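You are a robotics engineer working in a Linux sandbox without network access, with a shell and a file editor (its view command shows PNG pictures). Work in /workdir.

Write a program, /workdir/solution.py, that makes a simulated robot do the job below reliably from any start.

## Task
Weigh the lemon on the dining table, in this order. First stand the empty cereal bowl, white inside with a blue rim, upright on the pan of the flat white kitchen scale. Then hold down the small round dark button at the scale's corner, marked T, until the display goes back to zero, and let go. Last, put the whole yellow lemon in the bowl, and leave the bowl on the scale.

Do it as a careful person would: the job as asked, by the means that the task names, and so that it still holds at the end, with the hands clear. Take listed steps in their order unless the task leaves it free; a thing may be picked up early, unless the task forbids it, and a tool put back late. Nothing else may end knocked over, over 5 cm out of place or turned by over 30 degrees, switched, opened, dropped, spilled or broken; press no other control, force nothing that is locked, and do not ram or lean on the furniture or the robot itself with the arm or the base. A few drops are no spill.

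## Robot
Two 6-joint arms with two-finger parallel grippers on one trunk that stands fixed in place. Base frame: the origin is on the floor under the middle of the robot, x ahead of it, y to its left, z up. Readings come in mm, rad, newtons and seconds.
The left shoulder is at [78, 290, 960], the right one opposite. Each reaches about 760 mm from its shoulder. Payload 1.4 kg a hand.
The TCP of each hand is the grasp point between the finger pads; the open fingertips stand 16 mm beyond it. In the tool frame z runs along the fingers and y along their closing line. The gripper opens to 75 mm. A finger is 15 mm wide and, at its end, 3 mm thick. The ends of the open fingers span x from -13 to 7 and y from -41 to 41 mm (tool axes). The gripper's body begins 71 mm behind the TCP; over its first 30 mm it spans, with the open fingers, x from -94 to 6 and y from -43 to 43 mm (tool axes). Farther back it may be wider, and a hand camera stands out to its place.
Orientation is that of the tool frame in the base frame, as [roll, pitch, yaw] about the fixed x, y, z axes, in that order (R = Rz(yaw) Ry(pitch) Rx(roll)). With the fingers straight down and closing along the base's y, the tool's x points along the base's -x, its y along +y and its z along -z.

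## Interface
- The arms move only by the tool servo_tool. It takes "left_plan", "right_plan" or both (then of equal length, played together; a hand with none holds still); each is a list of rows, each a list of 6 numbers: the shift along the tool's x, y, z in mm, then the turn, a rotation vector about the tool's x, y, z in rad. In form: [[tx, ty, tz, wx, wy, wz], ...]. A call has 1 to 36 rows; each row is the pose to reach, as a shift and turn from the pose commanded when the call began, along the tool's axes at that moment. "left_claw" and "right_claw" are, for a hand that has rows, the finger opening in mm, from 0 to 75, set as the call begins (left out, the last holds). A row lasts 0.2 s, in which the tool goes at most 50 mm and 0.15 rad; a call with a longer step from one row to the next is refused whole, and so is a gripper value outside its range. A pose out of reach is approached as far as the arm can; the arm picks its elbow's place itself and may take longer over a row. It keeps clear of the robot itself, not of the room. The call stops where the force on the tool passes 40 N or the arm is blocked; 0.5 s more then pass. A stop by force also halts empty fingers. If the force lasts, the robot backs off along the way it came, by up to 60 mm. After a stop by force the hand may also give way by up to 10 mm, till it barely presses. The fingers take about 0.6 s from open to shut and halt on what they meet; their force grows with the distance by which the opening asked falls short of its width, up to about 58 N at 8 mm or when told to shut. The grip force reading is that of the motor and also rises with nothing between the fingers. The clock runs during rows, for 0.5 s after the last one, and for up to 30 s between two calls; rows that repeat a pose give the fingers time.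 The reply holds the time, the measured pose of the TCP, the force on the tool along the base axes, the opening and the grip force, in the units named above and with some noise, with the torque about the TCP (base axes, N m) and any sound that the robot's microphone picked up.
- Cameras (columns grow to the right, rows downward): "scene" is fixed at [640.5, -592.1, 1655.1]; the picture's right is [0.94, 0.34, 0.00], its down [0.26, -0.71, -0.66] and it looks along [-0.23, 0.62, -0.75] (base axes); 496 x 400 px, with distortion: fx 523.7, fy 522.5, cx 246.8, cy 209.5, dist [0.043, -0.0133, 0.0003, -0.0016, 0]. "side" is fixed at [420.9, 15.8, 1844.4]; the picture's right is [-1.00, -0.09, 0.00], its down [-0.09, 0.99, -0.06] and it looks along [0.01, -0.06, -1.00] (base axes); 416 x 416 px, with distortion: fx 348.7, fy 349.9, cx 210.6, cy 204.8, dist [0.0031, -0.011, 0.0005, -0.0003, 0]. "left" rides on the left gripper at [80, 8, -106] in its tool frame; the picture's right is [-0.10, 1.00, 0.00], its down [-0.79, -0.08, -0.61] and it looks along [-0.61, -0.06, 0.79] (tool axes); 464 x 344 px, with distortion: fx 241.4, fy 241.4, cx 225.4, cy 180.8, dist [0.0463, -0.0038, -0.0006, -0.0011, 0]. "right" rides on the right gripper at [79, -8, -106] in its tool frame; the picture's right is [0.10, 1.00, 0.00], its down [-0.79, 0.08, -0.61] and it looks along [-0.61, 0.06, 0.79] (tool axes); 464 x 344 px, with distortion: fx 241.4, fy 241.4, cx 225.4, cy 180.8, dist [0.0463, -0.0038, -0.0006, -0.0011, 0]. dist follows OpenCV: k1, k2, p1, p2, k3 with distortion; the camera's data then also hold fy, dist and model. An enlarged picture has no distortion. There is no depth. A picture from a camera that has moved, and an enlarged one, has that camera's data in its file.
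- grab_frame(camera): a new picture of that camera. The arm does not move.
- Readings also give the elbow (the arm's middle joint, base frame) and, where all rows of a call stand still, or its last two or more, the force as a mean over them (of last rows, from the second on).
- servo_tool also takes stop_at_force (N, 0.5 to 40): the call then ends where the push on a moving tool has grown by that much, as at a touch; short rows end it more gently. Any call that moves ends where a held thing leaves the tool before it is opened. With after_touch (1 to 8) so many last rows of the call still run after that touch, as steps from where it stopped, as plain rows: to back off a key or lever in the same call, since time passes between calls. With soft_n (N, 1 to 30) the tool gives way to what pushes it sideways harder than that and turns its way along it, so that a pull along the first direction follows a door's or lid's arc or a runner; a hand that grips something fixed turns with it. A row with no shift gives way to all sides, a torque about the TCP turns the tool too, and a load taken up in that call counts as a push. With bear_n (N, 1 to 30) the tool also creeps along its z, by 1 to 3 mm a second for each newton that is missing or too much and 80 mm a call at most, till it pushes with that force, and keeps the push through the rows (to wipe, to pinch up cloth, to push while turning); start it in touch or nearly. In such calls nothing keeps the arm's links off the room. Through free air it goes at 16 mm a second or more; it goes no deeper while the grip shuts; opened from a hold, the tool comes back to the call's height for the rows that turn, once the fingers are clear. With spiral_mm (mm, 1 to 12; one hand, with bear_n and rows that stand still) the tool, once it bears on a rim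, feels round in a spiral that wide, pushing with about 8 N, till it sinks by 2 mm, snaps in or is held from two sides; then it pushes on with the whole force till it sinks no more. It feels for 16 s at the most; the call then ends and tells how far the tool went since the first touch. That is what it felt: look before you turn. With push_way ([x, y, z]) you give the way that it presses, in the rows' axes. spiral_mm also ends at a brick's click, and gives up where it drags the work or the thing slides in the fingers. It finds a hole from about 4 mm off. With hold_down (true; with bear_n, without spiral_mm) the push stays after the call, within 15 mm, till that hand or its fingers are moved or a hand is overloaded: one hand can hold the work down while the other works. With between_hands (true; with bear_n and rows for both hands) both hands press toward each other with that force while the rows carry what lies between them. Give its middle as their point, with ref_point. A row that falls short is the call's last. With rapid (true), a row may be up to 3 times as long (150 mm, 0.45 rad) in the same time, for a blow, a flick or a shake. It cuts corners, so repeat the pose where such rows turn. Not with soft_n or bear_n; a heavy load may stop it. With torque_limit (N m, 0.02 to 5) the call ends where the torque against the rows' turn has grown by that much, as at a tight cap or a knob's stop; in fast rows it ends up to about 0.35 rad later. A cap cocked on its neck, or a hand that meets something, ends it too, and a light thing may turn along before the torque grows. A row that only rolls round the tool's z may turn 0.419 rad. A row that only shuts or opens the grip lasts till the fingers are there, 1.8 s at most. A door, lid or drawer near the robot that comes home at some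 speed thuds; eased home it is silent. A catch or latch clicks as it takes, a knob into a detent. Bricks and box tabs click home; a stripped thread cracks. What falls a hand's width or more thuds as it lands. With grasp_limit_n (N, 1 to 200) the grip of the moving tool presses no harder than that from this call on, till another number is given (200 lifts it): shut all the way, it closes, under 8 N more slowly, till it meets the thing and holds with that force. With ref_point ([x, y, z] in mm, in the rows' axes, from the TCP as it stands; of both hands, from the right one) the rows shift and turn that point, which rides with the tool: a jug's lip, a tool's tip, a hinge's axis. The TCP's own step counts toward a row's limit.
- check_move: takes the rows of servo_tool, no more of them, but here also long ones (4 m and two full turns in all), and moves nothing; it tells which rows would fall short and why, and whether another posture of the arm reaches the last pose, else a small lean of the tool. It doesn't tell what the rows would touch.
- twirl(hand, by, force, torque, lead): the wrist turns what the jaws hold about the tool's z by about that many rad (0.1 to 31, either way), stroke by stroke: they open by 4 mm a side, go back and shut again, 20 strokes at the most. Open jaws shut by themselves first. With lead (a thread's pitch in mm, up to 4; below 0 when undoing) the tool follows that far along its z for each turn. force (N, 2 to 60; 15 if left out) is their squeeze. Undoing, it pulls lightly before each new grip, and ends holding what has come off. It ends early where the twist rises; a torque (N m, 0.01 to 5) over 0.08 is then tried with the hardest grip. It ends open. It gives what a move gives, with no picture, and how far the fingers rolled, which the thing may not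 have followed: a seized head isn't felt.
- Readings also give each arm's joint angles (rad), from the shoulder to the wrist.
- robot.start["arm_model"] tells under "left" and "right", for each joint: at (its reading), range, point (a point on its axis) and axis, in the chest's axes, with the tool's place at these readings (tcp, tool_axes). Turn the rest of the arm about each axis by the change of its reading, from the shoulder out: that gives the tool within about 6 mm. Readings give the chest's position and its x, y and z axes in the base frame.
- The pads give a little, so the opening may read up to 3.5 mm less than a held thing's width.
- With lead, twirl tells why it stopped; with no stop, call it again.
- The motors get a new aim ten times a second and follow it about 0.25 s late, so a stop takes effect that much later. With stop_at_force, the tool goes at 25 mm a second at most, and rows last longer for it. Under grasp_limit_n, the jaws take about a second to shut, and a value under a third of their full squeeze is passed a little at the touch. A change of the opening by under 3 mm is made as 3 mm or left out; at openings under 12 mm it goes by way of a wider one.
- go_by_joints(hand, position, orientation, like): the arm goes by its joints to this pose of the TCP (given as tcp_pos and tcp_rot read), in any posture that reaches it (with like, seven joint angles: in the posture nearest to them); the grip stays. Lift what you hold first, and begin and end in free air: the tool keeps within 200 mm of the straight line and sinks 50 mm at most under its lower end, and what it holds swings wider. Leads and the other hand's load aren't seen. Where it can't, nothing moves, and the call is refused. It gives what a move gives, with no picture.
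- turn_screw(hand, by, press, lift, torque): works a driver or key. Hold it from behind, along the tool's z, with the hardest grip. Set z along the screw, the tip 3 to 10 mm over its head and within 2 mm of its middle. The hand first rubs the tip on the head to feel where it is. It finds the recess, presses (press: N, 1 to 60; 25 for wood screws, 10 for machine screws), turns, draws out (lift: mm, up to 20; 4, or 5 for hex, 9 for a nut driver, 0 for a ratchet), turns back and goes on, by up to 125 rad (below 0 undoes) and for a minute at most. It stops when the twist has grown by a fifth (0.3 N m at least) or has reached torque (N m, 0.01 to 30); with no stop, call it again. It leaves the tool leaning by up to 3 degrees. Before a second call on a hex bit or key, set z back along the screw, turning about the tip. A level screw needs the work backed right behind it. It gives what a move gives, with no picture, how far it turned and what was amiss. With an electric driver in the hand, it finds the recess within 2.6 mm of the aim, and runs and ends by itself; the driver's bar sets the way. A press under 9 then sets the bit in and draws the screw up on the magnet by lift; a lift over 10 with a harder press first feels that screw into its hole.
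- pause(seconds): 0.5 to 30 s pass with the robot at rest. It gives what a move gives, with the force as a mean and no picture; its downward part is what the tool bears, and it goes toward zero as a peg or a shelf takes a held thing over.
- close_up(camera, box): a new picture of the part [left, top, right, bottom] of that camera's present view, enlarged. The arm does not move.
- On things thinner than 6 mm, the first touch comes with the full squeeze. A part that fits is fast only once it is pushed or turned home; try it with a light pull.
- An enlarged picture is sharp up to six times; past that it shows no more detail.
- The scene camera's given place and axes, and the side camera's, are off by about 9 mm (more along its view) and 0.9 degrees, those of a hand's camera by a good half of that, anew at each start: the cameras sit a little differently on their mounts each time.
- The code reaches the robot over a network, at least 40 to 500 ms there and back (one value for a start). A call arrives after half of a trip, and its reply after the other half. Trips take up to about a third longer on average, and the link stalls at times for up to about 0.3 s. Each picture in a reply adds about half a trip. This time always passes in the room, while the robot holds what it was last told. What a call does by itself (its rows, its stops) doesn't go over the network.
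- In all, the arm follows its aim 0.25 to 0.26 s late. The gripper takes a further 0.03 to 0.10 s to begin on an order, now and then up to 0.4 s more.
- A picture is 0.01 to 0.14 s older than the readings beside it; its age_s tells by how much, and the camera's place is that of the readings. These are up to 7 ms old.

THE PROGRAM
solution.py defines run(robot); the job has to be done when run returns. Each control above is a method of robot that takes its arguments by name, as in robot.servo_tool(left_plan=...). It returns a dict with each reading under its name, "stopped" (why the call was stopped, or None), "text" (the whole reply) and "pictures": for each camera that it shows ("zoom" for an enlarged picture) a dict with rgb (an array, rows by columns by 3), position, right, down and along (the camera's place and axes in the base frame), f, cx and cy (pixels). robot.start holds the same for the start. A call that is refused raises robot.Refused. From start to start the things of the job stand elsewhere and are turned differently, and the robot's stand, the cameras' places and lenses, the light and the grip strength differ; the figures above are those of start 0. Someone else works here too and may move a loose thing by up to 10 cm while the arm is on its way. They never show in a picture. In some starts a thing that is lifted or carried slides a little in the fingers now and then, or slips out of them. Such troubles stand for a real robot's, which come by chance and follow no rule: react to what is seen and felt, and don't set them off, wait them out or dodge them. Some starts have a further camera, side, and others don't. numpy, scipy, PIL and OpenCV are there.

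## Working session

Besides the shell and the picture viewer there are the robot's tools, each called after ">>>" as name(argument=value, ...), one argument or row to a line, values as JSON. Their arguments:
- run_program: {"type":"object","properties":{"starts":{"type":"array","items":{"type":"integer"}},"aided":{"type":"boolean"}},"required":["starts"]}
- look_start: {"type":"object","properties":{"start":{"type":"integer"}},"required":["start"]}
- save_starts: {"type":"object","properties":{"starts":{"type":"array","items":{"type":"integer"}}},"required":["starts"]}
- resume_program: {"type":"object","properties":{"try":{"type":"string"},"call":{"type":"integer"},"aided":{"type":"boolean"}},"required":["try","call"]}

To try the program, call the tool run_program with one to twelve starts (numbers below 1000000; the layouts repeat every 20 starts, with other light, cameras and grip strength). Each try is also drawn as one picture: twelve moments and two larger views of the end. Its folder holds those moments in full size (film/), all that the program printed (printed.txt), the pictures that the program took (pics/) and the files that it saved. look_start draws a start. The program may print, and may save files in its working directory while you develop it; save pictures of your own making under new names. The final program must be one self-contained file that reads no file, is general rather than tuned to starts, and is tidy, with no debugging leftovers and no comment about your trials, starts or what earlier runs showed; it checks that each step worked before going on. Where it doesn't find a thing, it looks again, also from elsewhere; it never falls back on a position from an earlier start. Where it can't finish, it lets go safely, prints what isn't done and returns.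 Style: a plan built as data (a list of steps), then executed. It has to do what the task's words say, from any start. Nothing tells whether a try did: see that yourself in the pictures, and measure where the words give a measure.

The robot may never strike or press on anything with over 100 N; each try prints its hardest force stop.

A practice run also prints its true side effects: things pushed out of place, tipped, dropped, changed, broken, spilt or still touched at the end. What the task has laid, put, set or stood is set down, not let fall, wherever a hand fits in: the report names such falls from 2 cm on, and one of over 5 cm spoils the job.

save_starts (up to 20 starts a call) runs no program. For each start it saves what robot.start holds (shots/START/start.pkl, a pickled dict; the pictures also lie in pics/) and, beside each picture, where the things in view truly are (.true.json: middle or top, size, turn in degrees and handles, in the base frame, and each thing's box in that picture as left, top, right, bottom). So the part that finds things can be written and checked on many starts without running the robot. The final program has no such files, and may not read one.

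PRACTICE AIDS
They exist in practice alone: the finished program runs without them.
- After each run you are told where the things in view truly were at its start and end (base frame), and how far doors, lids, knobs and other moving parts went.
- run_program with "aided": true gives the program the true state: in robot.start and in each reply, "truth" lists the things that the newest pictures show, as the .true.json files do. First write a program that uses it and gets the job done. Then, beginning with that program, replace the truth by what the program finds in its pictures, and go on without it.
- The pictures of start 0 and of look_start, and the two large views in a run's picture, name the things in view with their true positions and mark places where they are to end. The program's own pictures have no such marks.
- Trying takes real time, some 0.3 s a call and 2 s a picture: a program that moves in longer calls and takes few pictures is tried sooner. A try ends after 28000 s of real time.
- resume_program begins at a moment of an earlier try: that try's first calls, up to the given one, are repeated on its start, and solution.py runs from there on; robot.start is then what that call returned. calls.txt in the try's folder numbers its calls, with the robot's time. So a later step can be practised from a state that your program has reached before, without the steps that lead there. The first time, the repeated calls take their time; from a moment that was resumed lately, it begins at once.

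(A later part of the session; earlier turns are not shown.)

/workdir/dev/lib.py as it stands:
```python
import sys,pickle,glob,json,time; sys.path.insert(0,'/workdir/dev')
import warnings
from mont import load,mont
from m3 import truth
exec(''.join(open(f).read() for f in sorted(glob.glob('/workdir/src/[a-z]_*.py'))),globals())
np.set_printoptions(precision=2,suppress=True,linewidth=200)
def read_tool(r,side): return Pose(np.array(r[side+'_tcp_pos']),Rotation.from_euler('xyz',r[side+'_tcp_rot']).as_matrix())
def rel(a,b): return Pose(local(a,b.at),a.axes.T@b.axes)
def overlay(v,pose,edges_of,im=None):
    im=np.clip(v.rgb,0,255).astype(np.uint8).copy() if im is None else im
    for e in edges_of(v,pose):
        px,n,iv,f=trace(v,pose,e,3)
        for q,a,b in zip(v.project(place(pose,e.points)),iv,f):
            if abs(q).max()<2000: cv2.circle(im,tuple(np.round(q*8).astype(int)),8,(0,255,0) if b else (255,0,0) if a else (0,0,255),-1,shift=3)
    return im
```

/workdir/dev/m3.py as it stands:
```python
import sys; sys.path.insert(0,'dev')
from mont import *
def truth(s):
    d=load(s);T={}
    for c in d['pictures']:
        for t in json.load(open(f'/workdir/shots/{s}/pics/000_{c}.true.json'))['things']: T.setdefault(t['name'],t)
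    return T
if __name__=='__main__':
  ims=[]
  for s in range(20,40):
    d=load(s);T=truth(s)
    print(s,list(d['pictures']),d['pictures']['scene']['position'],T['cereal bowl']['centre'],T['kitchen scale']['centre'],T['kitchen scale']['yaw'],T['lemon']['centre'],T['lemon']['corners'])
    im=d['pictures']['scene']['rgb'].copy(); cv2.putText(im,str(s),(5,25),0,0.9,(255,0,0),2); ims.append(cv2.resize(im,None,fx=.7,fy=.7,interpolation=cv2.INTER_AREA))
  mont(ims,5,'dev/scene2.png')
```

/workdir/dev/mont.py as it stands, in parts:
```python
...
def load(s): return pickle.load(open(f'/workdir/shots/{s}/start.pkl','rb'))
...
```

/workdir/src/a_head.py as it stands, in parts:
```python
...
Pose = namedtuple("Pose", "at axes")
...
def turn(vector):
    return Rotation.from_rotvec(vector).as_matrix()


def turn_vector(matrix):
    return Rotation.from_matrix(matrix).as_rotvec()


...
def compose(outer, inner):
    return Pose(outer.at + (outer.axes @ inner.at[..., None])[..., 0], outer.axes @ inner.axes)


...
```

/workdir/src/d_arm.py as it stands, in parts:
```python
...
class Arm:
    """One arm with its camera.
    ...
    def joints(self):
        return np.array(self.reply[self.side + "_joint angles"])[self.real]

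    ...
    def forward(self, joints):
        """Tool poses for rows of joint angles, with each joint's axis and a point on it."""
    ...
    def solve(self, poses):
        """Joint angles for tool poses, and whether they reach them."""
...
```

```bash
cd /workdir; cut -c1-210 runs/009_start5/printed.txt | head -135
```

```text
== survey
   1 t3 l n9 d211 w16 -> [290.1 350.6 965.3] F[ 2.7 -0.1  0.7] gap 75.0 {'left_claw': 75.0}  
   2 t4 r n5 d108 w16 -> [ 289.8 -349.   963.9] F[ 3.8 -1.4  3. ] gap 75.0 {'right_claw': 75.0}  
   3 grab_frame {'camera': 'scene'}
   4 close_up {'camera': 'scene', 'box': [276, 214, 425, 364]}
 find: scale [589.3 108.8 777. ] tilt 0.5 
   5 grab_frame {'camera': 'side'}
   6 close_up {'camera': 'side', 'box': [136, 229, 233, 326]}
   7 grab_frame {'camera': 'scene'}
   8 close_up {'camera': 'scene', 'box': [172, 240, 282, 350]}
 find: bowl [ 587.7 -147.5  813.3] tilt 0.9 err [ 3.7 -1.3  4.3]
   9 grab_frame {'camera': 'scene'}
   10 close_up {'camera': 'scene', 'box': [384, 207, 436, 260]}
 find: lemon [471.9 311.  777.9] tilt 0.0 err [ 1.6 -1.   0.9]
== take_bowl
   11 t13 r n20 d435 w55 -> [475.8  36.  905.1] F[-3.7 -3.1  0.2] gap 75.0 {'right_claw': 75.0}  
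   12 t14 r n2 d6 w1 -> [476.9  39.4 901.4] F[-4.5 -4.1 -1.9] gap 75.0   
   13 grab_frame {'camera': 'right'}
 seek: scale [605.5 124.6 782. ] tilt 3.9 err [16.5 15.5 14. ]
 true_up: right skew [-3.5  1.7  3.7] offset [ -7.  -16.3  -5.1] mount [-9.5 -0.1  4.5] True
   14 t18 r n14 d236 w64 -> [ 514.6 -190.   880.5] F[5.  0.8 0. ] gap 43.9 {'right_claw': 44.0}  
   15 t20 r n2 d3 w1 -> [ 515.3 -193.3  882.5] F[ 4.8  0.3 -1.2] gap 43.9   
   16 t21 r n2 d1 w0 -> [ 514.9 -192.8  882.4] F[ 4.6 -0.6 -0.7] gap 43.9   
   17 grab_frame {'camera': 'right'}
 seek: bowl [ 581.8 -162.6  808.1] tilt 1.0 err [ -2.5 -16.2  -0.9]
   18 t23 r n6 d52 w2 -> [ 522.  -186.3  842.4] F[-1.  -0.9  1.3] gap 43.9   
   19 t24 r n3 d12 w1 -> [ 518.4 -185.2  830. ] F[-3.2 -1.1  2. ] gap 43.9   
   20 grab_frame {'camera': 'right'}
 seek: bowl [ 660.6 -198.5  807.2] tilt 1.6 err [-2.2 -8.2 -1.8]
   21 t27 r n5 d67 w0 -> [ 499.8 -212.6  875.1] F[-0.5  0.5 -2.6] gap 43.9   
   22 t29 r n5 d84 w6 -> [ 581.9 -232.4  905.6] F[-6.5  0.2 -0.9] gap 43.9 {'right_claw': 44.0}  
   23 t30 r n4 d32 w2 -> [ 580.2 -233.2  878.3] F[0.3 0.3 1.3] gap 43.9   
   24 t32 r n2 d4 w0 -> [ 579.8 -233.5  872.3] F[2.2 0.6 1.5] gap 43.9   
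   25 grab_frame {'camera': 'right'}
 seek: bowl [ 659.7 -207.3  807.4] tilt 2.0 err [ -3.3 -17.   -1.6]
   26 t34 r n5 d46 w1 -> [ 589.1 -223.6  829.3] F[-0.3 -0.2  1.5] gap 43.9   
   27 grab_frame {'camera': 'right'}
 seek: bowl [ 659.1 -202.8  807.7] tilt 1.9 err [ -3.8 -12.6  -1.3]
   28 t35 r n2 d10 w0 -> [ 589.6 -216.7  818.7] F[-5.6 -0.6 -0.5] gap 43.9   
   29 t36 r n2 d7 w1 -> [ 596.8 -216.4  826.9] F[-5.7 -0.7 -0.3] gap 43.9   
   30 t37 r n2 d5 w0 -> [ 594.2 -216.7  822.3] F[1.9 0.  0.7] gap 43.9   
   31 t39 r n5 d26 w0 -> [ 595.2 -206.8  800.6] F[-5.6 -1.3  0.6] gap 43.9 {'stop_at_force': 30}  
   32 t40 r n2 d5 w0 -> [ 602.9 -205.8  800.7] F[-5.4 -0.2  0.8] gap 43.9   
   33 t41 r n2 d3 w0 -> [ 602.  -206.   800.1] F[-2.  -0.7  0.8] gap 43.9   
   34 t45 r n7 d0 w0 -> [ 604.1 -204.7  800.1] F[-4.7 -0.8  0.7] gap 4.4 {'grasp_limit_n': 45.0, 'right_claw': 0.0}  
== stand_bowl_on_pan
   35 t46 r n5 d37 w0 -> [ 591.7 -206.   809.3] F[ 1.4  0.3 -5. ] gap 4.4   
   36 t48 r n5 d31 w4 -> [ 593.6 -206.6  829.6] F[ 0.4 -0.6 -4.5] gap 4.4   
   37 t49 r n3 d13 w3 -> [ 600.4 -206.9  833.7] F[ 0.6  0.  -5.3] gap 4.4   
   38 grab_frame {'camera': 'right'}
 check_hold: in tool [ -2.5 -65.6  10.8] [ 656.3 -205.7  841.5] tilt 1.6err [ -1.6 -13.4   3.5]
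   39 t54 r n20 d303 w12 -> [552.   86.2 848.3] F[-12.3 -10.   -4.1] gap 4.4   
   40 grab_frame {'camera': 'right'}
 check_hold: in tool [ -3.9 -69.3   6.9] [603.7 101.5 864. ] tilt 2.9err [-2.8 -3.5  6. ]
   41 grab_frame {'camera': 'right'}
 seek: scale [588.2 106.  772.2] tilt 1.1 err [-1.1 -2.8  4.2]
 true_up: right skew [-4.3  2.5  4.1] offset [ -4.7 -12.7  -8.2] mount [-9.5 -0.1  4.5] True
   42 t57 r n4 d23 w3 -> [553.7  90.7 823.6] F[ 8.   6.3 -2.2] gap 4.4   
   43 t58 r n3 d9 w1 -> [546.6  87.4 824.2] F[ 8.7  6.2 -3.2] gap 4.4   
   44 t60 r n4 d12 w0 -> [546.9  88.3 822.9] F[ 6.   5.5 -0.5] gap 4.4   
   45 t61 r n4 d10 w0 -> [549.5  90.8 822. ] F[5.7 4.3 0.5] gap 4.4   
   46 t63 r n4 d11 w2 -> [549.5  90.3 821.4] F[4.3 3.3 1.8] gap 4.4   
   47 t65 r n7 d0 w0 -> [550.7  91.  823. ] F[-5.8 -5.   0.4] gap 44.4 {'grasp_limit_n': 200, 'right_claw': 44.0}  
   48 t67 r n8 d85 w0 -> [538.   55.7 887.1] F[ 6.   4.1 -0.1] gap 44.4   
   49 grab_frame {'camera': 'right'}
 seek: bowl [602.9 104.5 826.3] tilt 0.9 err [-0.5 -4.4 -0.7]
== aim_at_button
   50 t74 r n30 d32 w145 -> [504.8  60.7 903.4] F[-4.1 -2.1 -1.3] gap 0.0 {'right_claw': 0.0}  
   51 t76 r n7 d64 w1 -> [508.2  61.4 846.1] F[-0.1  0.2  0.7] gap 0.0   
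   52 t78 r n2 d6 w1 -> [506.2  60.3 836.3] F[-4.6 -3.1  0.8] gap 0.0   
   53 t79 r n2 d4 w1 -> [507.5  59.9 837.1] F[-6.5 -4.  -0.6] gap 0.0   
   54 t80 r n2 d3 w0 -> [508.5  62.1 839.6] F[-3.2 -0.2  0.9] gap 0.0   
   55 grab_frame {'camera': 'right'}
 seek: scale [595.1 107.1 762.9] tilt 1.8 err [ 5.8 -1.7 -5.1]
 true_up: right skew [-2.9  1.4  4.1] offset [-11.7 -12.9  -6.3] mount [-9.5 -0.1  4.5] True
   56 t82 r n6 d33 w2 -> [513.3  64.  807.7] F[-7.  -3.9  1.1] gap 0.0   
   57 t83 r n2 d3 w0 -> [514.5  62.2 807.9] F[-5.3 -2.8  0.2] gap 0.0   
   58 grab_frame {'camera': 'right'}
 seek: scale [589.9 107.6 767.8] tilt 0.6 err [ 0.6 -1.2 -0.2]
 true_up: right skew [-2.5  1.8  4.3] offset [-11.8 -12.2  -5.8] mount [-9.5 -0.1  4.5] True
   59 t85 r n4 d12 w1 -> [516.7  60.9 797.9] F[0.6 0.3 1.7] gap 0.0   
   60 t86 r n2 d3 w0 -> [514.9  61.1 793.3] F[4.9 3.  0.9] gap 0.0   click
   61 t87 r n2 d3 w0 -> [515.   61.1 793.7] F[3.8 2.3 0.9] gap 0.0   
== hold_button
   62 t91 r n15 d0 w0 -> [514.5  61.6 790.4] F[-1.7 -1.8  7.6] gap 0.0 {'bear_n': 8.0, 'hold_down': True}  
   63 t95 r n15 d0 w0 -> [521.3  68.8 789.3] F[-2.  -1.8 12.9] gap 0.0 {'bear_n': 14.0, 'hold_down': True}  
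   64 t99 r n15 d0 w0 -> [533.6  80.2 787.5] F[-7.7 -7.3 19.1] gap 0.0 {'bear_n': 21.0, 'hold_down': True}  
   65 t102 r n15 d0 w0 -> [559.8 100.8 785.7] F[-7.  -7.7 25.3] gap 0.0 {'bear_n': 29.0, 'hold_down': True}  
   66 pause {'seconds': 2}
   67 grab_frame {'camera': 'right'}
 seek: scale [584.9 111.  761.9] tilt 1.7 err [-4.4  2.3 -6.1]
   68 grab_frame {'camera': 'scene'}
   69 close_up {'camera': 'scene', 'box': [281, 209, 384, 312]}
 seek: scale None 
   70 grab_frame {'camera': 'side'}
   71 close_up {'camera': 'side', 'box': [173, 227, 244, 297]}
 seek: scale [589.3 108.9 767.9] tilt 0.4 err [ 0.   0.1 -0.1]
 display: weight
   72 pause {'seconds': 2}
   73 grab_frame {'camera': 'right'}
 seek: scale [584.7 110.9 761.7] tilt 1.8 err [-4.6  2.2 -6.3]
   74 grab_frame {'camera': 'scene'}
   75 close_up {'camera': 'scene', 'box': [281, 209, 384, 312]}
 seek: scale None 
   76 grab_frame {'camera': 'side'}
   77 close_up {'camera': 'side', 'box': [173, 227, 244, 297]}
 seek: scale [589.3 108.9 767.8] tilt 0.3 err [ 0.   0.2 -0.2]
 display: weight
   78 t114 r n9 d149 w18 -> [530.5  78.1 816.4] F[-2.  -3.2  4.1] gap 0.0   right hand out of reach, approached as far as the arm can 
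Setback in 'hold T till the display shows zero': a place is out of the right arm's reach
Job.recover
   79 t115 r n5 d79 w0 -> [472.3  41.3 783.7] F[-7.1 -5.2 -1.3] gap 0.0   right hand out of reach, approached as far as the arm can click
Setback in letting go: a place is out of the right arm's reach
== aim_at_button
   80 t116 r n7 d108 w0 -> [469.6  41.7 802.5] F[ 0.2 -0.8 -3.7] gap 0.0   right hand out of reach, approached as far as the arm can 
Setback in 'hold T till the display shows zero': a place is out of the right arm's reach
Job.recover
   81 t118 r n6 d89 w0 -> [474.1  48.1 842.9] F[-0.6 -0.7 -0.2] gap 0.0   right hand out of reach, approached as far as the arm can 
Setback in letting go: a place is out of the right arm's reach
== aim_at_button
   82 t119 r n4 d48 w0 -> [468.6  46.4 854.2] F[-0.9 -1.2 -1.4] gap 0.0   right hand out of reach, approached as far as the arm can 
Setback in 'hold T till the display shows zero': a place is out of the right arm's reach
Job.recover
   83 t120 r n3 d37 w0 -> [470.7  49.6 860.2] F[ 0.8  0.5 -2.1] gap 0.0   right hand out of reach, approached as far as the arm can 
Setback in letting go: a place is out of the right arm's reach
== aim_at_button
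   84 t121 r n3 d31 w0 -> [467.3  47.3 881.5] F[-0.1  0.1 -2.1] gap 0.0   right hand out of reach, approached as far as the arm can 
   85 t122 r n4 d50 w15 -> [503.9  56.4 869.7] F[-8.8 -6.4 -8.4] gap 0.0 {'right_claw': 0.0}  
   86 t124 r n4 d34 w6 -> [527.9  70.7 866.3] F[-5.8 -4.7 -2.5] gap 0.0   
   87 t126 r n4 d33 w1 -> [526.8  70.1 863.9] F[-4.7 -3.2 -3.5] gap 0.0   
   88 t127 r n4 d31 w1 -> [526.8  70.  863.9] F[-5.4 -3.3 -2.6] gap 0.0   
   89 t129 r n5 d31 w1 -> [526.5  70.3 863.6] F[-4.9 -1.1 -2.4] gap 0.0  stopped in row 5 (right hand): the arm was blocked; the commanded pose is now the measured one 
Setback in 'hold T till the display shows zero': the right arm stopped: stopped in row 5 (right hand): the arm was blocked; the commanded pose is now the measured one
Job.recover
   90 t130 r n3 d29 w0 -> [520.4  65.2 880. ] F[-0.3  0.7 -2.1] gap 0.0   
```

View /workdir/runs/009_start5/film.png

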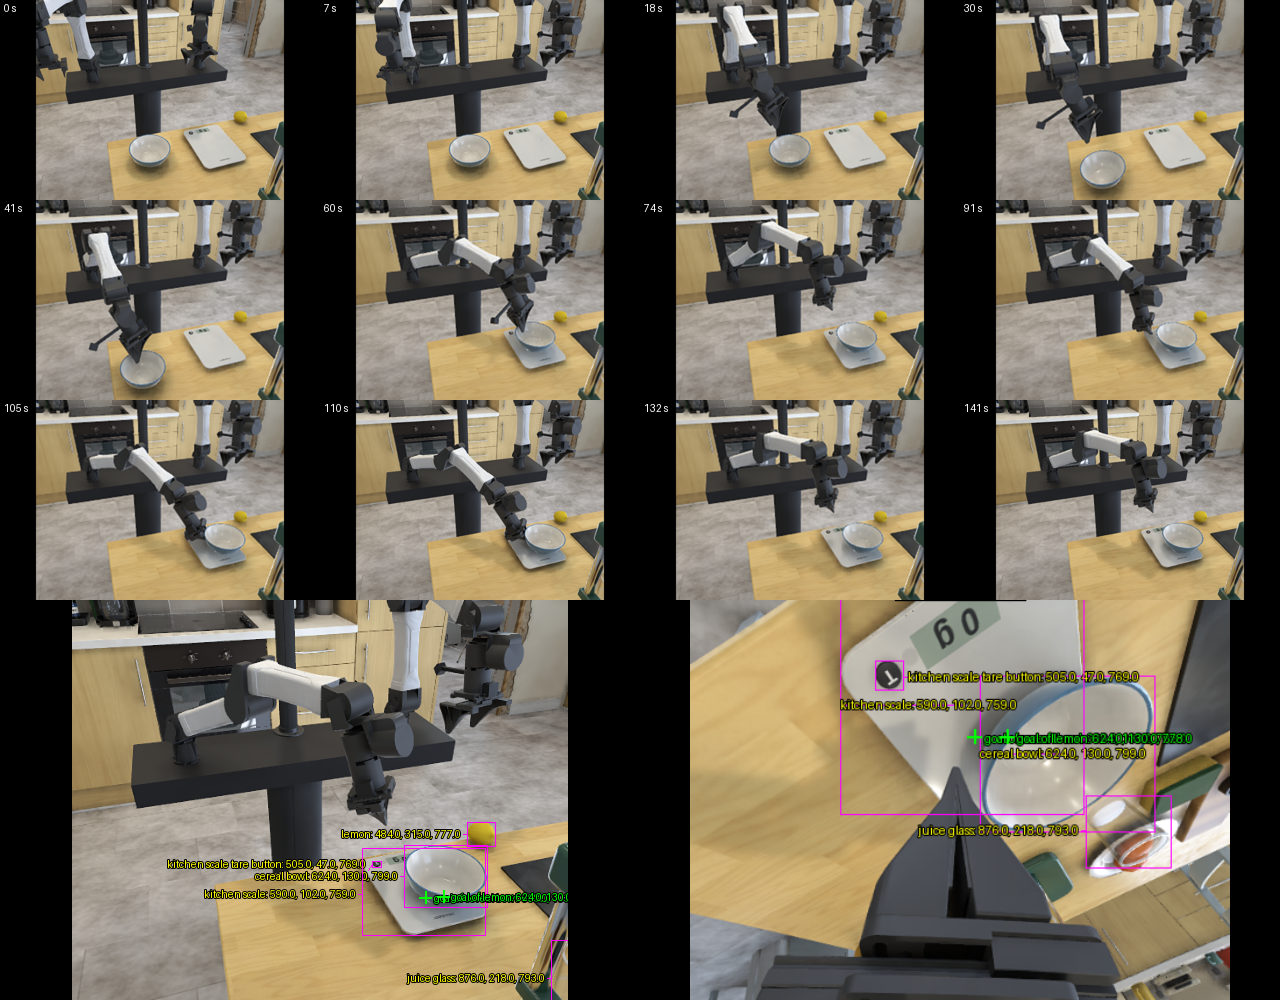

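```bash
cd /workdir/dev; cat > t_k.py <<'EOF'
from lib import *
for run in sys.argv[1:]:
  for f in sorted(glob.glob(f'/workdir/runs/{run}*/log.pkl')):
    L=pickle.load(open(f,'rb')); d=L[0][2]
    for side in ('left','right'):
        a=Arm(type('R',(),{'start':d}),side); cmd=a.tool; X=[];Y=[]
        for name,kw,r in L[1:]:
            if name!='servo_tool' or side+'_plan' not in kw: continue
            if 'bear_n' in kw or r.get('stopped') or 'out of reach' in r['text']: break
            row=np.array(kw[side+'_plan'][-1]); cmd=compose(cmd,Pose(row[:3],turn(row[3:]))); a.reply=r
            tool,sp,pv=a.forward(a.joints[None]); J=np.concatenate([np.cross(sp[0],tool.at-pv[0])/1000,sp[0]],1).T
            e=np.r_[(cmd.at-a.tool.at)/1000,turn_vector(cmd.axes@a.tool.axes.T)]
            X.append(np.linalg.solve(J,e)); Y.append(-J.T@np.r_[r[side+'_ft_force'],r[side+'_torque']])
        X,Y=np.array(X),np.array(Y)
        if len(X)<8: continue
        K=[np.polyfit(X[:,i],Y[:,i],1) for i in range(6)]
        res=[np.std(np.polyval(K[i],X[:,i])-Y[:,i]) for i in range(6)]
        print(f.split('/')[-2],side,len(X),'K',np.array(K)[:,0].round(0),'off',np.array(K)[:,1],'res',np.array(res),'dq sd deg',np.degrees(X.std(0)))
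EOF
python t_k.py 005 009; cut -c1-200 ../runs/009_start11/printed.txt | sed -n 1,110p
```

```text
005_start1 left 25 K [ 49.  20. 107.   8.   2.  -7.] off [ 0.05 -0.01 -0.08 -0.05 -0.03 -0.02] res [0.22 0.74 0.87 0.8  0.13 0.09] dq sd deg [0.21 0.67 0.34 0.4  0.19 0.23]
005_start1 right 47 K [57. 28. 91.  2.  4. -1.] off [-0.   -0.42 -0.28 -0.43 -0.   -0.03] res [0.31 0.72 0.77 0.81 0.14 0.14] dq sd deg [0.17 0.91 0.51 0.97 0.49 0.25]
009_start0 left 36 K [35. 26. 98. -1.  1. 18.] off [-0.07 -0.45 -0.09 -0.29  0.01  0.04] res [0.39 1.04 1.26 1.29 0.13 0.2 ] dq sd deg [0.2  1.12 0.55 0.93 0.42 0.23]
009_start0 right 12 K [90. 27. -1. 30. -6.  3.] off [-0.12  0.01 -0.02  0.2   0.04 -0.01] res [0.27 0.75 1.09 0.9  0.09 0.14] dq sd deg [0.16 0.8  0.46 0.31 0.24 0.18]
009_start11 left 11 K [ 87. -25.  57. -19.  -4.  20.] off [-0.14 -0.12 -0.12 -0.36  0.02 -0.03] res [0.41 0.63 1.15 1.15 0.11 0.2 ] dq sd deg [0.1  0.63 0.61 0.46 0.27 0.13]
009_start11 right 25 K [ 38.  36. 152.   3.   3.  26.] off [-0.02 -0.06 -0.31  0.08  0.05  0.06] res [0.32 1.06 1.03 1.27 0.13 0.21] dq sd deg [0.18 1.23 0.48 1.2  0.34 0.21]
009_start3 left 48 K [26. 35. 72.  3.  1. 12.] off [-0.11 -0.29 -0.3  -0.28  0.02  0.07] res [0.44 1.01 1.4  1.27 0.14 0.17] dq sd deg [0.15 0.96 0.53 0.85 0.32 0.24]
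009_start3 right 8 K [ 80.  -5.  31.   1. -19.  16.] off [ 0.23  0.17 -0.32 -0.47 -0.06  0.03] res [0.22 0.41 0.85 0.83 0.1  0.08] dq sd deg [0.2  0.36 0.56 0.41 0.26 0.13]
009_start5 right 41 K [  5.  22. 102.  -8.   9.  -7.] off [-0.03 -0.2  -0.48 -0.28  0.02 -0.  ] res [0.35 1.1  1.14 1.24 0.13 0.2 ] dq sd deg [0.13 1.19 0.61 1.08 0.3  0.38]
== survey
   1 t3 l n11 d258 w16 -> [290.3 350.8 965.5] F[ 2.2 -0.8  1.8] gap 75.0 {'left_claw': 75.0}  
   2 t6 r n9 d202 w16 -> [ 291.3 -349.1  965.9] F[2.8 0.6 1.3] gap 75.0 {'right_claw': 75.0}  
   3 grab_frame {'camera': 'scene'}
   4 close_up {'camera': 'scene', 'box': [196, 192, 385, 381]}
 find: scale [596.8  58.3 765.5] tilt 0.7 
   5 grab_frame {'camera': 'side'}
   6 close_up {'camera': 'side', 'box': [196, 136, 348, 288]}
   7 grab_frame {'camera': 'scene'}
   8 close_up {'camera': 'scene', 'box': [102, 273, 250, 400]}
 find: bowl [ 648.2 -146.   812.7] tilt 0.6 err [ 2.  -0.9  3.7]
   9 grab_frame {'camera': 'scene'}
   10 close_up {'camera': 'scene', 'box': [327, 227, 400, 300]}
 find: lemon [629.9 176.7 794.8] tilt 0.0 err [ 12.5 -11.1  17.8]
== take_bowl
   11 t18 r n19 d416 w50 -> [493.9   6.3 904.8] F[3.7 2.  1.1] gap 75.0 {'right_claw': 75.0}  
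   12 t20 r n2 d5 w1 -> [495.1   7.3 899.5] F[-7.2 -4.2 -1.8] gap 75.0   
   13 grab_frame {'camera': 'right'}
 seek: scale [601.4  82.  780.2] tilt 3.6 err [ 4.9 23.6 12.2]
 true_up: right skew [-2.9  2.1 -1. ] offset [ -1.3 -15.6  -4.7] mount [-4.2  1.6  6.8] True
   14 t25 r n15 d181 w71 -> [ 557.9 -160.8  879.5] F[ 4.9  2.  -0.3] gap 43.9 {'right_claw': 44.0}  
   15 t26 r n2 d9 w1 -> [ 557.7 -162.6  889.5] F[5.1 2.2 0.8] gap 43.9   
   16 t27 r n2 d2 w0 -> [ 557.3 -161.8  889.3] F[1.1 1.9 0.2] gap 43.9   
   17 grab_frame {'camera': 'right'}
 seek: bowl [ 646.9 -154.5  812.5] tilt 2.0 err [ 0.6 -9.4  3.5]
   18 t30 r n6 d54 w2 -> [ 574.7 -161.6  849.9] F[-0.7  0.3  2. ] gap 43.9   
   19 t32 r n3 d13 w2 -> [ 571.5 -164.9  837.2] F[-1.3  0.2  2.6] gap 43.9   
   20 grab_frame {'camera': 'right'}
 seek: bowl [ 646.2 -154.   811.1] tilt 2.4 err [-0.2 -8.9  2.1]
   21 t34 r n2 d7 w0 -> [ 572.7 -166.1  829.5] F[-1.9 -0.6  1.3] gap 43.9   
   22 t36 r n5 d28 w0 -> [ 578.2 -164.2  799.1] F[-4.9 -2.1  1.3] gap 43.9 {'stop_at_force': 30}  
   23 t38 r n3 d6 w1 -> [ 582.5 -163.2  801.5] F[-3.4 -0.7  0.7] gap 43.9   
   24 t41 r n7 d0 w0 -> [ 585.8 -163.2  803.4] F[2.6 2.  0.7] gap 5.1 {'grasp_limit_n': 45.0, 'right_claw': 0.0}  
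== stand_bowl_on_pan
   25 t43 r n5 d34 w0 -> [ 571.6 -166.5  810.4] F[-5.7 -2.  -3.9] gap 5.1   
   26 t45 r n5 d31 w4 -> [ 578.7 -164.7  831.4] F[ 2.8  1.2 -5.2] gap 5.1   
   27 t47 r n2 d9 w2 -> [ 584.3 -162.9  835.7] F[ 3.1  1.  -5.1] gap 5.1   
   28 grab_frame {'camera': 'right'}
 check_hold: in tool [-11.8 -64.9   9.5] [ 642.1 -150.9  844.7] tilt 2.2err [-1.2 -7.8  6.7]
   29 t51 r n13 d185 w28 -> [586.5  15.4 853.5] F[-8.1 -6.2 -3.1] gap 5.1   
   30 grab_frame {'camera': 'right'}
 check_hold: in tool [-11.6 -65.    9.7] [624.9  51.6 862.4] tilt 3.0err [-2.  -0.   7.4]
   31 grab_frame {'camera': 'right'}
 seek: scale [597.   58.2 772.3] tilt 1.1 err [ 0.2 -0.1  4.3]
 true_up: right skew [-3.3  3.2 -0.6] offset [  0.3 -15.   -8.4] mount [-4.2  1.6  6.8] True
   32 t55 r n5 d25 w2 -> [578.4  21.1 825.5] F[ 8.3  5.3 -1.7] gap 5.1   
   33 t56 r n2 d8 w1 -> [572.8  19.9 826.7] F[ 6.7  3.5 -4.6] gap 5.1   
   34 t58 r n2 d6 w1 -> [571.9  20.2 827.9] F[ 6.9  4.6 -5. ] gap 5.1   
   35 t60 r n4 d10 w1 -> [577.8  24.8 835.9] F[ 5.9  3.1 -1.1] gap 3.9   
   36 t62 r n6 d18 w1 -> [576.7  24.2 825.3] F[-12.   -7.9  -0.8] gap 3.9   
   37 t64 r n3 d8 w1 -> [578.6  25.9 825.4] F[ 0.2 -0.2 -0.3] gap 3.9   
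   38 t66 r n7 d0 w0 -> [582.7  29.  828. ] F[1.  0.3 0.5] gap 43.9 {'grasp_limit_n': 200, 'right_claw': 44.0}  
   39 t69 r n8 d85 w0 -> [560.8  10.7 901.4] F[4.9 3.6 0.4] gap 43.9   
   40 grab_frame {'camera': 'right'}
 seek: bowl [623.5  58.8 829. ] tilt 0.6 err [-0.3 -2.8  2. ]
== aim_at_button
   41 t77 r n30 d445 w144 -> [ 290.5 -337.2  979.9] F[2.  0.6 0.9] gap 75.0 {'right_claw': 75.0}  
   42 t81 l n15 d345 w39 -> [501.7  89.4 905.5] F[-4.4  2.   0. ] gap 75.0 {'left_claw': 75.0}  
   43 t82 l n2 d6 w1 -> [502.3  88.3 900.3] F[-4.9  2.5 -1.2] gap 75.0   
   44 grab_frame {'camera': 'left'}
 seek: scale [601.9  62.4 765.8] tilt 0.7 err [ 5.2  4.  -2.2]
 true_up: left skew [-0.4 -0.6 -3.3] offset [-4.8  2.7  1. ] mount [ 4.2 -4.8 -2.1] True
   45 t88 l n22 d89 w105 -> [517.1  -0.4 886.2] F[-6.   5.7 -0.8] gap 0.0 {'left_claw': 0.0}  
   46 t90 l n6 d56 w1 -> [513.8   1.2 825. ] F[ 3.3 -2.5  0.5] gap 0.0   
   47 t92 l n2 d6 w1 -> [513.8   2.2 826. ] F[-2.5  3.5 -1.7] gap 0.0   
   48 t93 l n2 d5 w1 -> [515.7   1.3 828.8] F[ 5.3 -4.3 -1.3] gap 0.0   
   49 grab_frame {'camera': 'left'}
 seek: scale [592.4  63.9 767.7] tilt 1.4 err [-4.4  5.6 -0.3]
 true_up: left skew [-0.5  0.8 -2.8] offset [ 1.6 -3.4  3.4] mount [ 4.2 -4.8 -2.1] True
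   50 t96 l n6 d33 w2 -> [509.3   8.2 797.9] F[ 4.  -3.8 -1.3] gap 0.0   
   51 grab_frame {'camera': 'left'}
 seek: scale [597.5  57.6 769.1] tilt 0.4 err [ 0.7 -0.7  1.1]
 true_up: left skew [-0.2  1.1 -2.8] offset [ 1.1 -2.9  2.3] mount [ 4.2 -4.8 -2.1] True
   52 t99 l n4 d10 w0 -> [512.    5.9 797.8] F[1.2 0.  1.1] gap 0.0   
   53 t101 l n4 d10 w1 -> [510.    7.1 790. ] F[-5.4  3.9  0.9] gap 0.0   
   54 t102 l n2 d2 w1 -> [510.1   6.8 788.7] F[-2.8  1.4  1. ] gap 0.0   
== hold_button
   55 t106 l n15 d0 w0 -> [510.5   7.4 784.9] F[-0.6 -0.9  9.2] gap 0.0 {'bear_n': 8.0, 'hold_down': True}  click
   56 pause {'seconds': 2}
   57 grab_frame {'camera': 'left'}
 seek: scale [597.2  59.6 766.4] tilt 0.3 err [ 0.4  1.2 -1.6]
   58 grab_frame {'camera': 'scene'}
   59 close_up {'camera': 'scene', 'box': [199, 189, 328, 318]}
 seek: scale [595.5  58.4 768.1] tilt 1.1 err [-1.3  0.   0.1]
   60 grab_frame {'camera': 'side'}
   61 close_up {'camera': 'side', 'box': [174, 153, 284, 263]}
 seek: scale None 
 display: None
   62 pause {'seconds': 2}
   63 grab_frame {'camera': 'left'}
 seek: scale [597.3  59.8 766.6] tilt 0.4 err [ 0.5  1.4 -1.4]
   64 grab_frame {'camera': 'scene'}
   65 close_up {'camera': 'scene', 'box': [199, 189, 328, 318]}
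 seek: scale [595.6  58.3 768.2] tilt 1.2 err [-1.2  0.   0.2]
   66 grab_frame {'camera': 'side'}
   67 close_up {'camera': 'side', 'box': [174, 153, 284, 263]}
 seek: scale None 
 display: None
   68 t122 l n4 d55 w1 -> [505.8   9.  798.5] F[ 6.8 -4.7 -2.6] gap 0.0   
   69 t124 l n3 d16 w2 -> [509.5   7.4 811.9] F[-0.6  0.6 -1.6] gap 0.0   
   70 pause {'seconds': 1.5}
   71 grab_frame {'camera': 'left'}
 seek: scale [597.4  60.5 768.2] tilt 0.3 err [0.7 2.2 0.2]
   72 grab_frame {'camera': 'scene'}
   73 close_up {'camera': 'scene', 'box': [199, 189, 328, 318]}
 seek: scale [594.9  58.8 767.1] tilt 1.1 err [-1.9  0.5 -0.9]
 display: weight
   74 pause {'seconds': 1.5}
   75 grab_frame {'camera': 'left'}
 seek: scale [597.6  60.3 768.3] tilt 0.4 err [0.8 2.  0.3]
```

```bash
cd /workdir; cat build.sh; wc -l src/*; cat src/a_head.py src/b_view.py
```

```text
#!/bin/bash
# build.sh [final | 'dev options dict']
cd /workdir
cat src/[a-z]_*.py > solution.py
if [ "$1" != final ]; then echo "DEV = ${1:-{\}}" >> solution.py; cat dev/wrap.py >> solution.py; fi
python -c "import ast;ast.parse(open('solution.py').read())" && wc -l solution.py
  173 src/a_head.py
  141 src/b_view.py
  278 src/c_find.py
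  183 src/d_arm.py
  173 src/e_plan.py
  400 src/f_job.py
 1348 total
"""Weigh the lemon: stand the bowl on the scale, tare, and lay the lemon in the bowl.

The fixed cameras tell roughly where things are. Each grasp, press and set-down is then aimed
with the camera of the hand that does it, by fitting the outline of the thing to its picture.
Lengths are in mm, angles in rad and forces in N.
"""
from collections import namedtuple
from functools import cached_property

import cv2
import numpy as np
from scipy.optimize import least_squares
from scipy.spatial.transform import Rotation

UP = np.array([0.0, 0.0, 1.0])
TABLE = 750.0  # the table's top; every camera is trued to this height by its sight of the scale
TABLE_MIDDLE, TABLE_HALF = np.array([550.0, 0.0, TABLE]), (300, 560)  # the part within reach

# The scale's frame lies in the middle of its top, with x pointing away from the display.
SCALE_HALF = np.array([110.0, 85.0])
SCALE_CORNER = 20.5
SCALE_HEIGHT = 18.0
SCALE_PLATE = 5.0
PAN = np.array([18.0, 0.0, 0.0])
PAN_HALF = np.array([70.0, 73.0])
BUTTON = np.array([-86.0, -55.0, 2.7])
BUTTON_RADIUS = 8.8
DISPLAY = np.array([-86.0, 0.0, 0.0])
DISPLAY_HALF = np.array([12.0, 30.0])

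# The bowl's frame lies in the middle of its rim.
RIM_RADIUS = 73.0
RIM_BEAD = 2.0
BOWL_DEPTH = 59.0
BOWL_FLOOR = 6.0
FOOT_RADIUS = 36.0
WALL_SLOPE = np.radians(19.0)
BOWL_PROFILE = np.array([[0, -56], [35, -56], [62.5, -30], [RIM_RADIUS, 0]], float)  # radius, z

LEMON_RADIUS = 26.7
LEMON_HALF_LENGTH = 29.5

# A finger in the tool's frame, as sections: z, least x, greatest x, thickness.
FINGER = np.array([[16, -6, 5, 3], [-11, -29, 7, 8], [-38, -52, 7, 20], [-58, -94, 7, 28]], float)
FINGERTIP = np.array([0.0, 0.0, 16.0])
FINGER_APEX = np.array([6.0, 1.2, 16.0])  # the corner that the hand's camera sees; y from the pad
OPEN = 75.0
WALL_PAD = np.array([-7.0, 0.0, 3.0])  # the middle of the pads' hold on the bowl's wall
LEMON_PAD = np.array([-4.0, 0.0, 3.0])  # where the lemon's middle lies in the grip

BOWL_OPENING = 44.0
LET_GO = 13.0  # by which the fingers open to free the lemon
BOWL_HOVER, BUTTON_HOVER, LEMON_HOVER = 85.0, 45.0, 85.0  # from where a thing is first aimed at
CARRY = 18.0  # room under a carried thing
OVER_RIM = BOWL_DEPTH - BOWL_FLOOR + CARRY  # the lemon's way down into the bowl
SAFE_HEIGHT = 135.0  # over the table, for an empty hand on its way
BOWL_SQUEEZE, LEMON_SQUEEZE = 45.0, 16.0
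BUTTON_PUSHES = (8.0, 14.0, 21.0, 29.0)
GIVE = 3.3  # mm by which the soft joints give to a newton
SETBACKS = 9  # after so many the job is given up

Pose = namedtuple("Pose", "at axes")


class Trouble(Exception):
    """A step did not work out."""


# ---------------------------------------------------------------- geometry

def unit(vector):
    return vector / np.linalg.norm(vector, axis=-1, keepdims=True)


def length(vector):
    return float(np.linalg.norm(vector))


def turn(vector):
    return Rotation.from_rotvec(vector).as_matrix()


def turn_vector(matrix):
    return Rotation.from_matrix(matrix).as_rotvec()


def turn_between(a, b):
    """The shortest turn that takes direction a to direction b."""
    axis = np.cross(a, b)
    return turn(axis * np.arctan2(length(axis), a @ b) / max(length(axis), 1e-9))


def heading(vector):
    return float(np.arctan2(vector[1], vector[0]))


def level(angle):
    """The horizontal direction(s) with this heading."""
    return np.stack([np.cos(angle), np.sin(angle), np.zeros_like(angle)], axis=-1)


def tilt(pose):
    return float(np.arccos(np.clip(pose.axes[2, 2], -1, 1)))


def place(pose, points):
    """Points given in the frame of pose, in the frame that pose is given in."""
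    return pose.at + points @ pose.axes.T


def local(pose, points):
    return (points - pose.at) @ pose.axes


def compose(outer, inner):
    return Pose(outer.at + (outer.axes @ inner.at[..., None])[..., 0], outer.axes @ inner.axes)


def inverse(pose):
    back = np.swapaxes(pose.axes, -1, -2)
    return Pose(-(back @ pose.at[..., None])[..., 0], back)


def shifted(pose, by):
    return Pose(pose.at + by, pose.axes)


def backed(pose, distance):
    """A tool pose drawn back along its fingers."""
    return shifted(pose, -distance * pose.axes[..., 2])


def pick(poses, index):
    return Pose(poses.at[index], poses.axes[index])


def flat_distance(a, b):
    return length((a - b)[:2])


def ramp(value, low, high):
    return np.clip((value - low) / (high - low), 0, 1)


def circle(count):
    return level(np.linspace(0, 2 * np.pi, count, endpoint=False))


def rounded_box(half, corner, spacing):
    """Points round a flat box with rounded corners, and their outward directions."""
    points, outward = [], []
    for quarter in range(4):
        out, along = level(np.array([quarter, quarter + 1]) * np.pi / 2)
        depth, span = np.abs(out[:2]) @ half - corner, np.abs(along[:2]) @ half - corner
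        for step in np.linspace(-span, span, 2 * int(2 * span / spacing) + 1)[1::2]:
            points.append((depth + corner) * out + step * along)
            outward.append(out)
        for bend in np.linspace(0, np.pi / 2, 2 * int(1.6 * corner / spacing) + 1)[1::2]:
            outward.append(np.cos(bend) * out + np.sin(bend) * along)
            points.append(depth * out + span * along + corner * outward[-1])
    return np.array(points), np.array(outward)


def finger_sections(gap):
    """Corners of the cross sections of both fingers, in the tool's frame."""
    return np.array([[[[x, side * (gap / 2 + y), z] for x in (back, front) for y in (0, thick)]
                      for z, back, front, thick in FINGER] for side in (-1, 1)])


def body_corners(gap):
    half = max(48.0, gap / 2 + 28)
    return np.array([[x, y, z] for x in (-94, 7) for y in (-half, half) for z in (-100, -64)])


# ---------------------------------------------------------------- pictures

def white_balance(rgb):
    """Channel gains that make the nearly grey parts of a picture grey."""
    colour = rgb.reshape(-1, 3) + 4.0
    cast = np.log(colour / colour[:, 1:2])
    grey = (np.abs(cast).max(1) < 0.25) & (colour[:, 1] > 90) & (colour.max(1) < 250)
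    return np.exp(-np.median(cast[grey], axis=0)) if grey.sum() > 500 else np.ones(3)


def picture_pose(picture):
    axes = np.column_stack([picture["right"], picture["down"], picture["along"]])
    return Pose(np.array(picture["position"], float), Rotation.from_matrix(axes).as_matrix())


class View:
    """A picture, the camera that took it, and maps of the colours that matter here."""

    def __init__(self, picture, gains, camera=None):
        self.camera = camera or picture_pose(picture)
        self.focal = np.array([picture["f"], picture.get("fy", picture["f"])], float)
        self.centre = np.array([picture["cx"], picture["cy"]], float)
        self.lens = np.array(picture.get("dist", np.zeros(5)), float)
        self.rgb = ((picture["rgb"] + 4.0) * gains).astype(np.float32)
        self.size = np.array(self.rgb.shape[1::-1])
        self.free = np.ones(self.rgb.shape[:2], np.float32)
        self.light = self.rgb @ np.float32([0.3, 0.59, 0.11])
        red, green, blue = np.log(cv2.GaussianBlur(self.rgb, (0, 0), 0.8)).transpose(2, 0, 1)
        self.redness, self.blueness = red - green, blue - green

    @cached_property
    def white(self):
        return (ramp(self.blueness, -0.26, -0.16) * ramp(self.redness, 0.16, 0.09)
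                * ramp(self.blueness - self.redness, 0.26, 0.16) * ramp(self.light, 85, 125))

    @cached_property
    def blue(self):
        return ramp(self.blueness - self.redness, 0.08, 0.25) * ramp(self.light, 50, 75)

    @cached_property
    def green(self):
        return (ramp(-self.redness - self.blueness, 0.05, 0.11) * ramp(self.redness, 0.0, -0.04)
                * ramp(self.blueness, -0.22, -0.14) * ramp(self.light, 70, 100))

    @cached_property
    def yellow(self):
        return ramp(self.blueness, -0.65, -0.95) * ramp(self.redness, 0.36, 0.28)

    @cached_property
    def dark(self):
        return ramp(self.light, 150, 100)

    def project(self, points):
        inside = local(self.camera, points)
        depth = np.maximum(inside[..., 2], 1.0)
        x, y = np.clip(inside[..., 0] / depth, -2, 2), np.clip(inside[..., 1] / depth, -2, 2)
        k1, k2, p1, p2, k3 = self.lens
        r2 = x * x + y * y
        swell = 1 + r2 * (k1 + r2 * (k2 + r2 * k3))
        bent = np.stack([x * swell + 2 * p1 * x * y + p2 * (r2 + 2 * x * x),
                         y * swell + 2 * p2 * x * y + p1 * (r2 + 2 * y * y)], axis=-1)
        return self.centre + self.focal * bent

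    def rays(self, pixels):
        flat = ((np.reshape(pixels, (-1, 1, 2)) - self.centre) / self.focal).astype(np.float64)
        flat = cv2.undistortPoints(flat, np.eye(3), self.lens).reshape(-1, 2)
        return unit(np.column_stack([flat, np.ones(len(flat))])) @ self.camera.axes.T

    def pixels_per_mm(self, point):
        return self.focal[0] / np.maximum(local(self.camera, point)[..., 2], 1.0)

    def sample(self, image, pixels):
        """Values of an image at these places; zero outside it."""
        grid = pixels.reshape(-1, pixels.shape[-2], 2).astype(np.float32)
        return cv2.remap(image, grid, None, cv2.INTER_LINEAR).reshape(pixels.shape[:-1])

    def hide(self, points, margin=3):
        """Leave out of account what lies behind the convex body with these corners."""
        pixels = self.project(points.reshape(-1, 3))
        hull = cv2.convexHull(np.round(pixels).astype(np.int32))
        cv2.fillConvexPoly(self.free, hull, 0)
        cv2.polylines(self.free, [hull], True, 0, 2 * margin)

    def hide_gripper(self, tool, gap):
        margin = int(self.focal[0] / 80)
        for finger in finger_sections(gap):
            for piece in zip(finger, finger[1:]):
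                self.hide(place(tool, np.array(piece)), margin)
        self.hide(place(tool, body_corners(gap)), margin)

    def box_round(self, point, radius):
        """The part of the picture that shows this ball, or None if it lies outside."""
        middle, half = self.project(point), radius * self.pixels_per_mm(point)
        low, high = np.maximum(middle - half, 0), np.minimum(middle + half, self.size)
        return [int(edge) for edge in (*low, *high)] if min(high - low) > max(half, 12) else None


def find_apex(view, expected):
    """The pixel at the end of the dark finger that points up near the expected one."""
    reach = int(view.focal[0] / 9)
    left, top = np.maximum(np.round(expected).astype(int) - reach, 0)
    patch = cv2.resize(view.light[top:top + 2 * reach, left:left + 2 * reach], None, fx=4, fy=4,
                       interpolation=cv2.INTER_CUBIC)
    finger = np.percentile(patch[-8:], 15)
    ground = np.percentile(patch[:len(patch) // 4], 50)
    if ground < finger + 35:
        return None
    _, parts = cv2.connectedComponents((patch < (finger + ground) / 2).astype(np.uint8))
    base = parts[-1][parts[-1] > 0]
    if not len(base):
        return None
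    rows, columns = np.nonzero(parts == np.bincount(base).argmax())
    mm = 4 * view.focal[0] / 147
    end = rows < rows.min() + 2 * mm
    if rows.min() == 0 or np.ptp(columns[end]) > 6 * mm:
        return None
    return np.array([left, top]) + (np.array([columns[end].mean(), rows.min() - 0.5]) - 1.5) / 4


def camera_mount(view, gap):
    """The camera's pose on the tool, corrected by where it shows the open fingertips.

    The view's camera has to be given in the tool's frame.
    """
    tips = np.array([FINGER_APEX * [1, side, 1] + [0, side * gap / 2, 0] for side in (-1, 1)])
    found = [find_apex(view, pixel) for pixel in view.project(tips)]
    if any(pixel is None for pixel in found):
        return None
    rays, given = view.rays(np.array(found)), view.camera

    def corrected(change):
        return Pose(given.at + change[:3], turn(change[3] * given.axes[:, 2]) @ given.axes)

    def misfit(change):
        camera = corrected(change)
        return np.cross(rays @ given.axes @ camera.axes.T, tips - camera.at).ravel()

    change = least_squares(misfit, np.zeros(4)).x
    return corrected(change) if length(change[:3]) < 30 and abs(change[3]) < 0.045 else None
```

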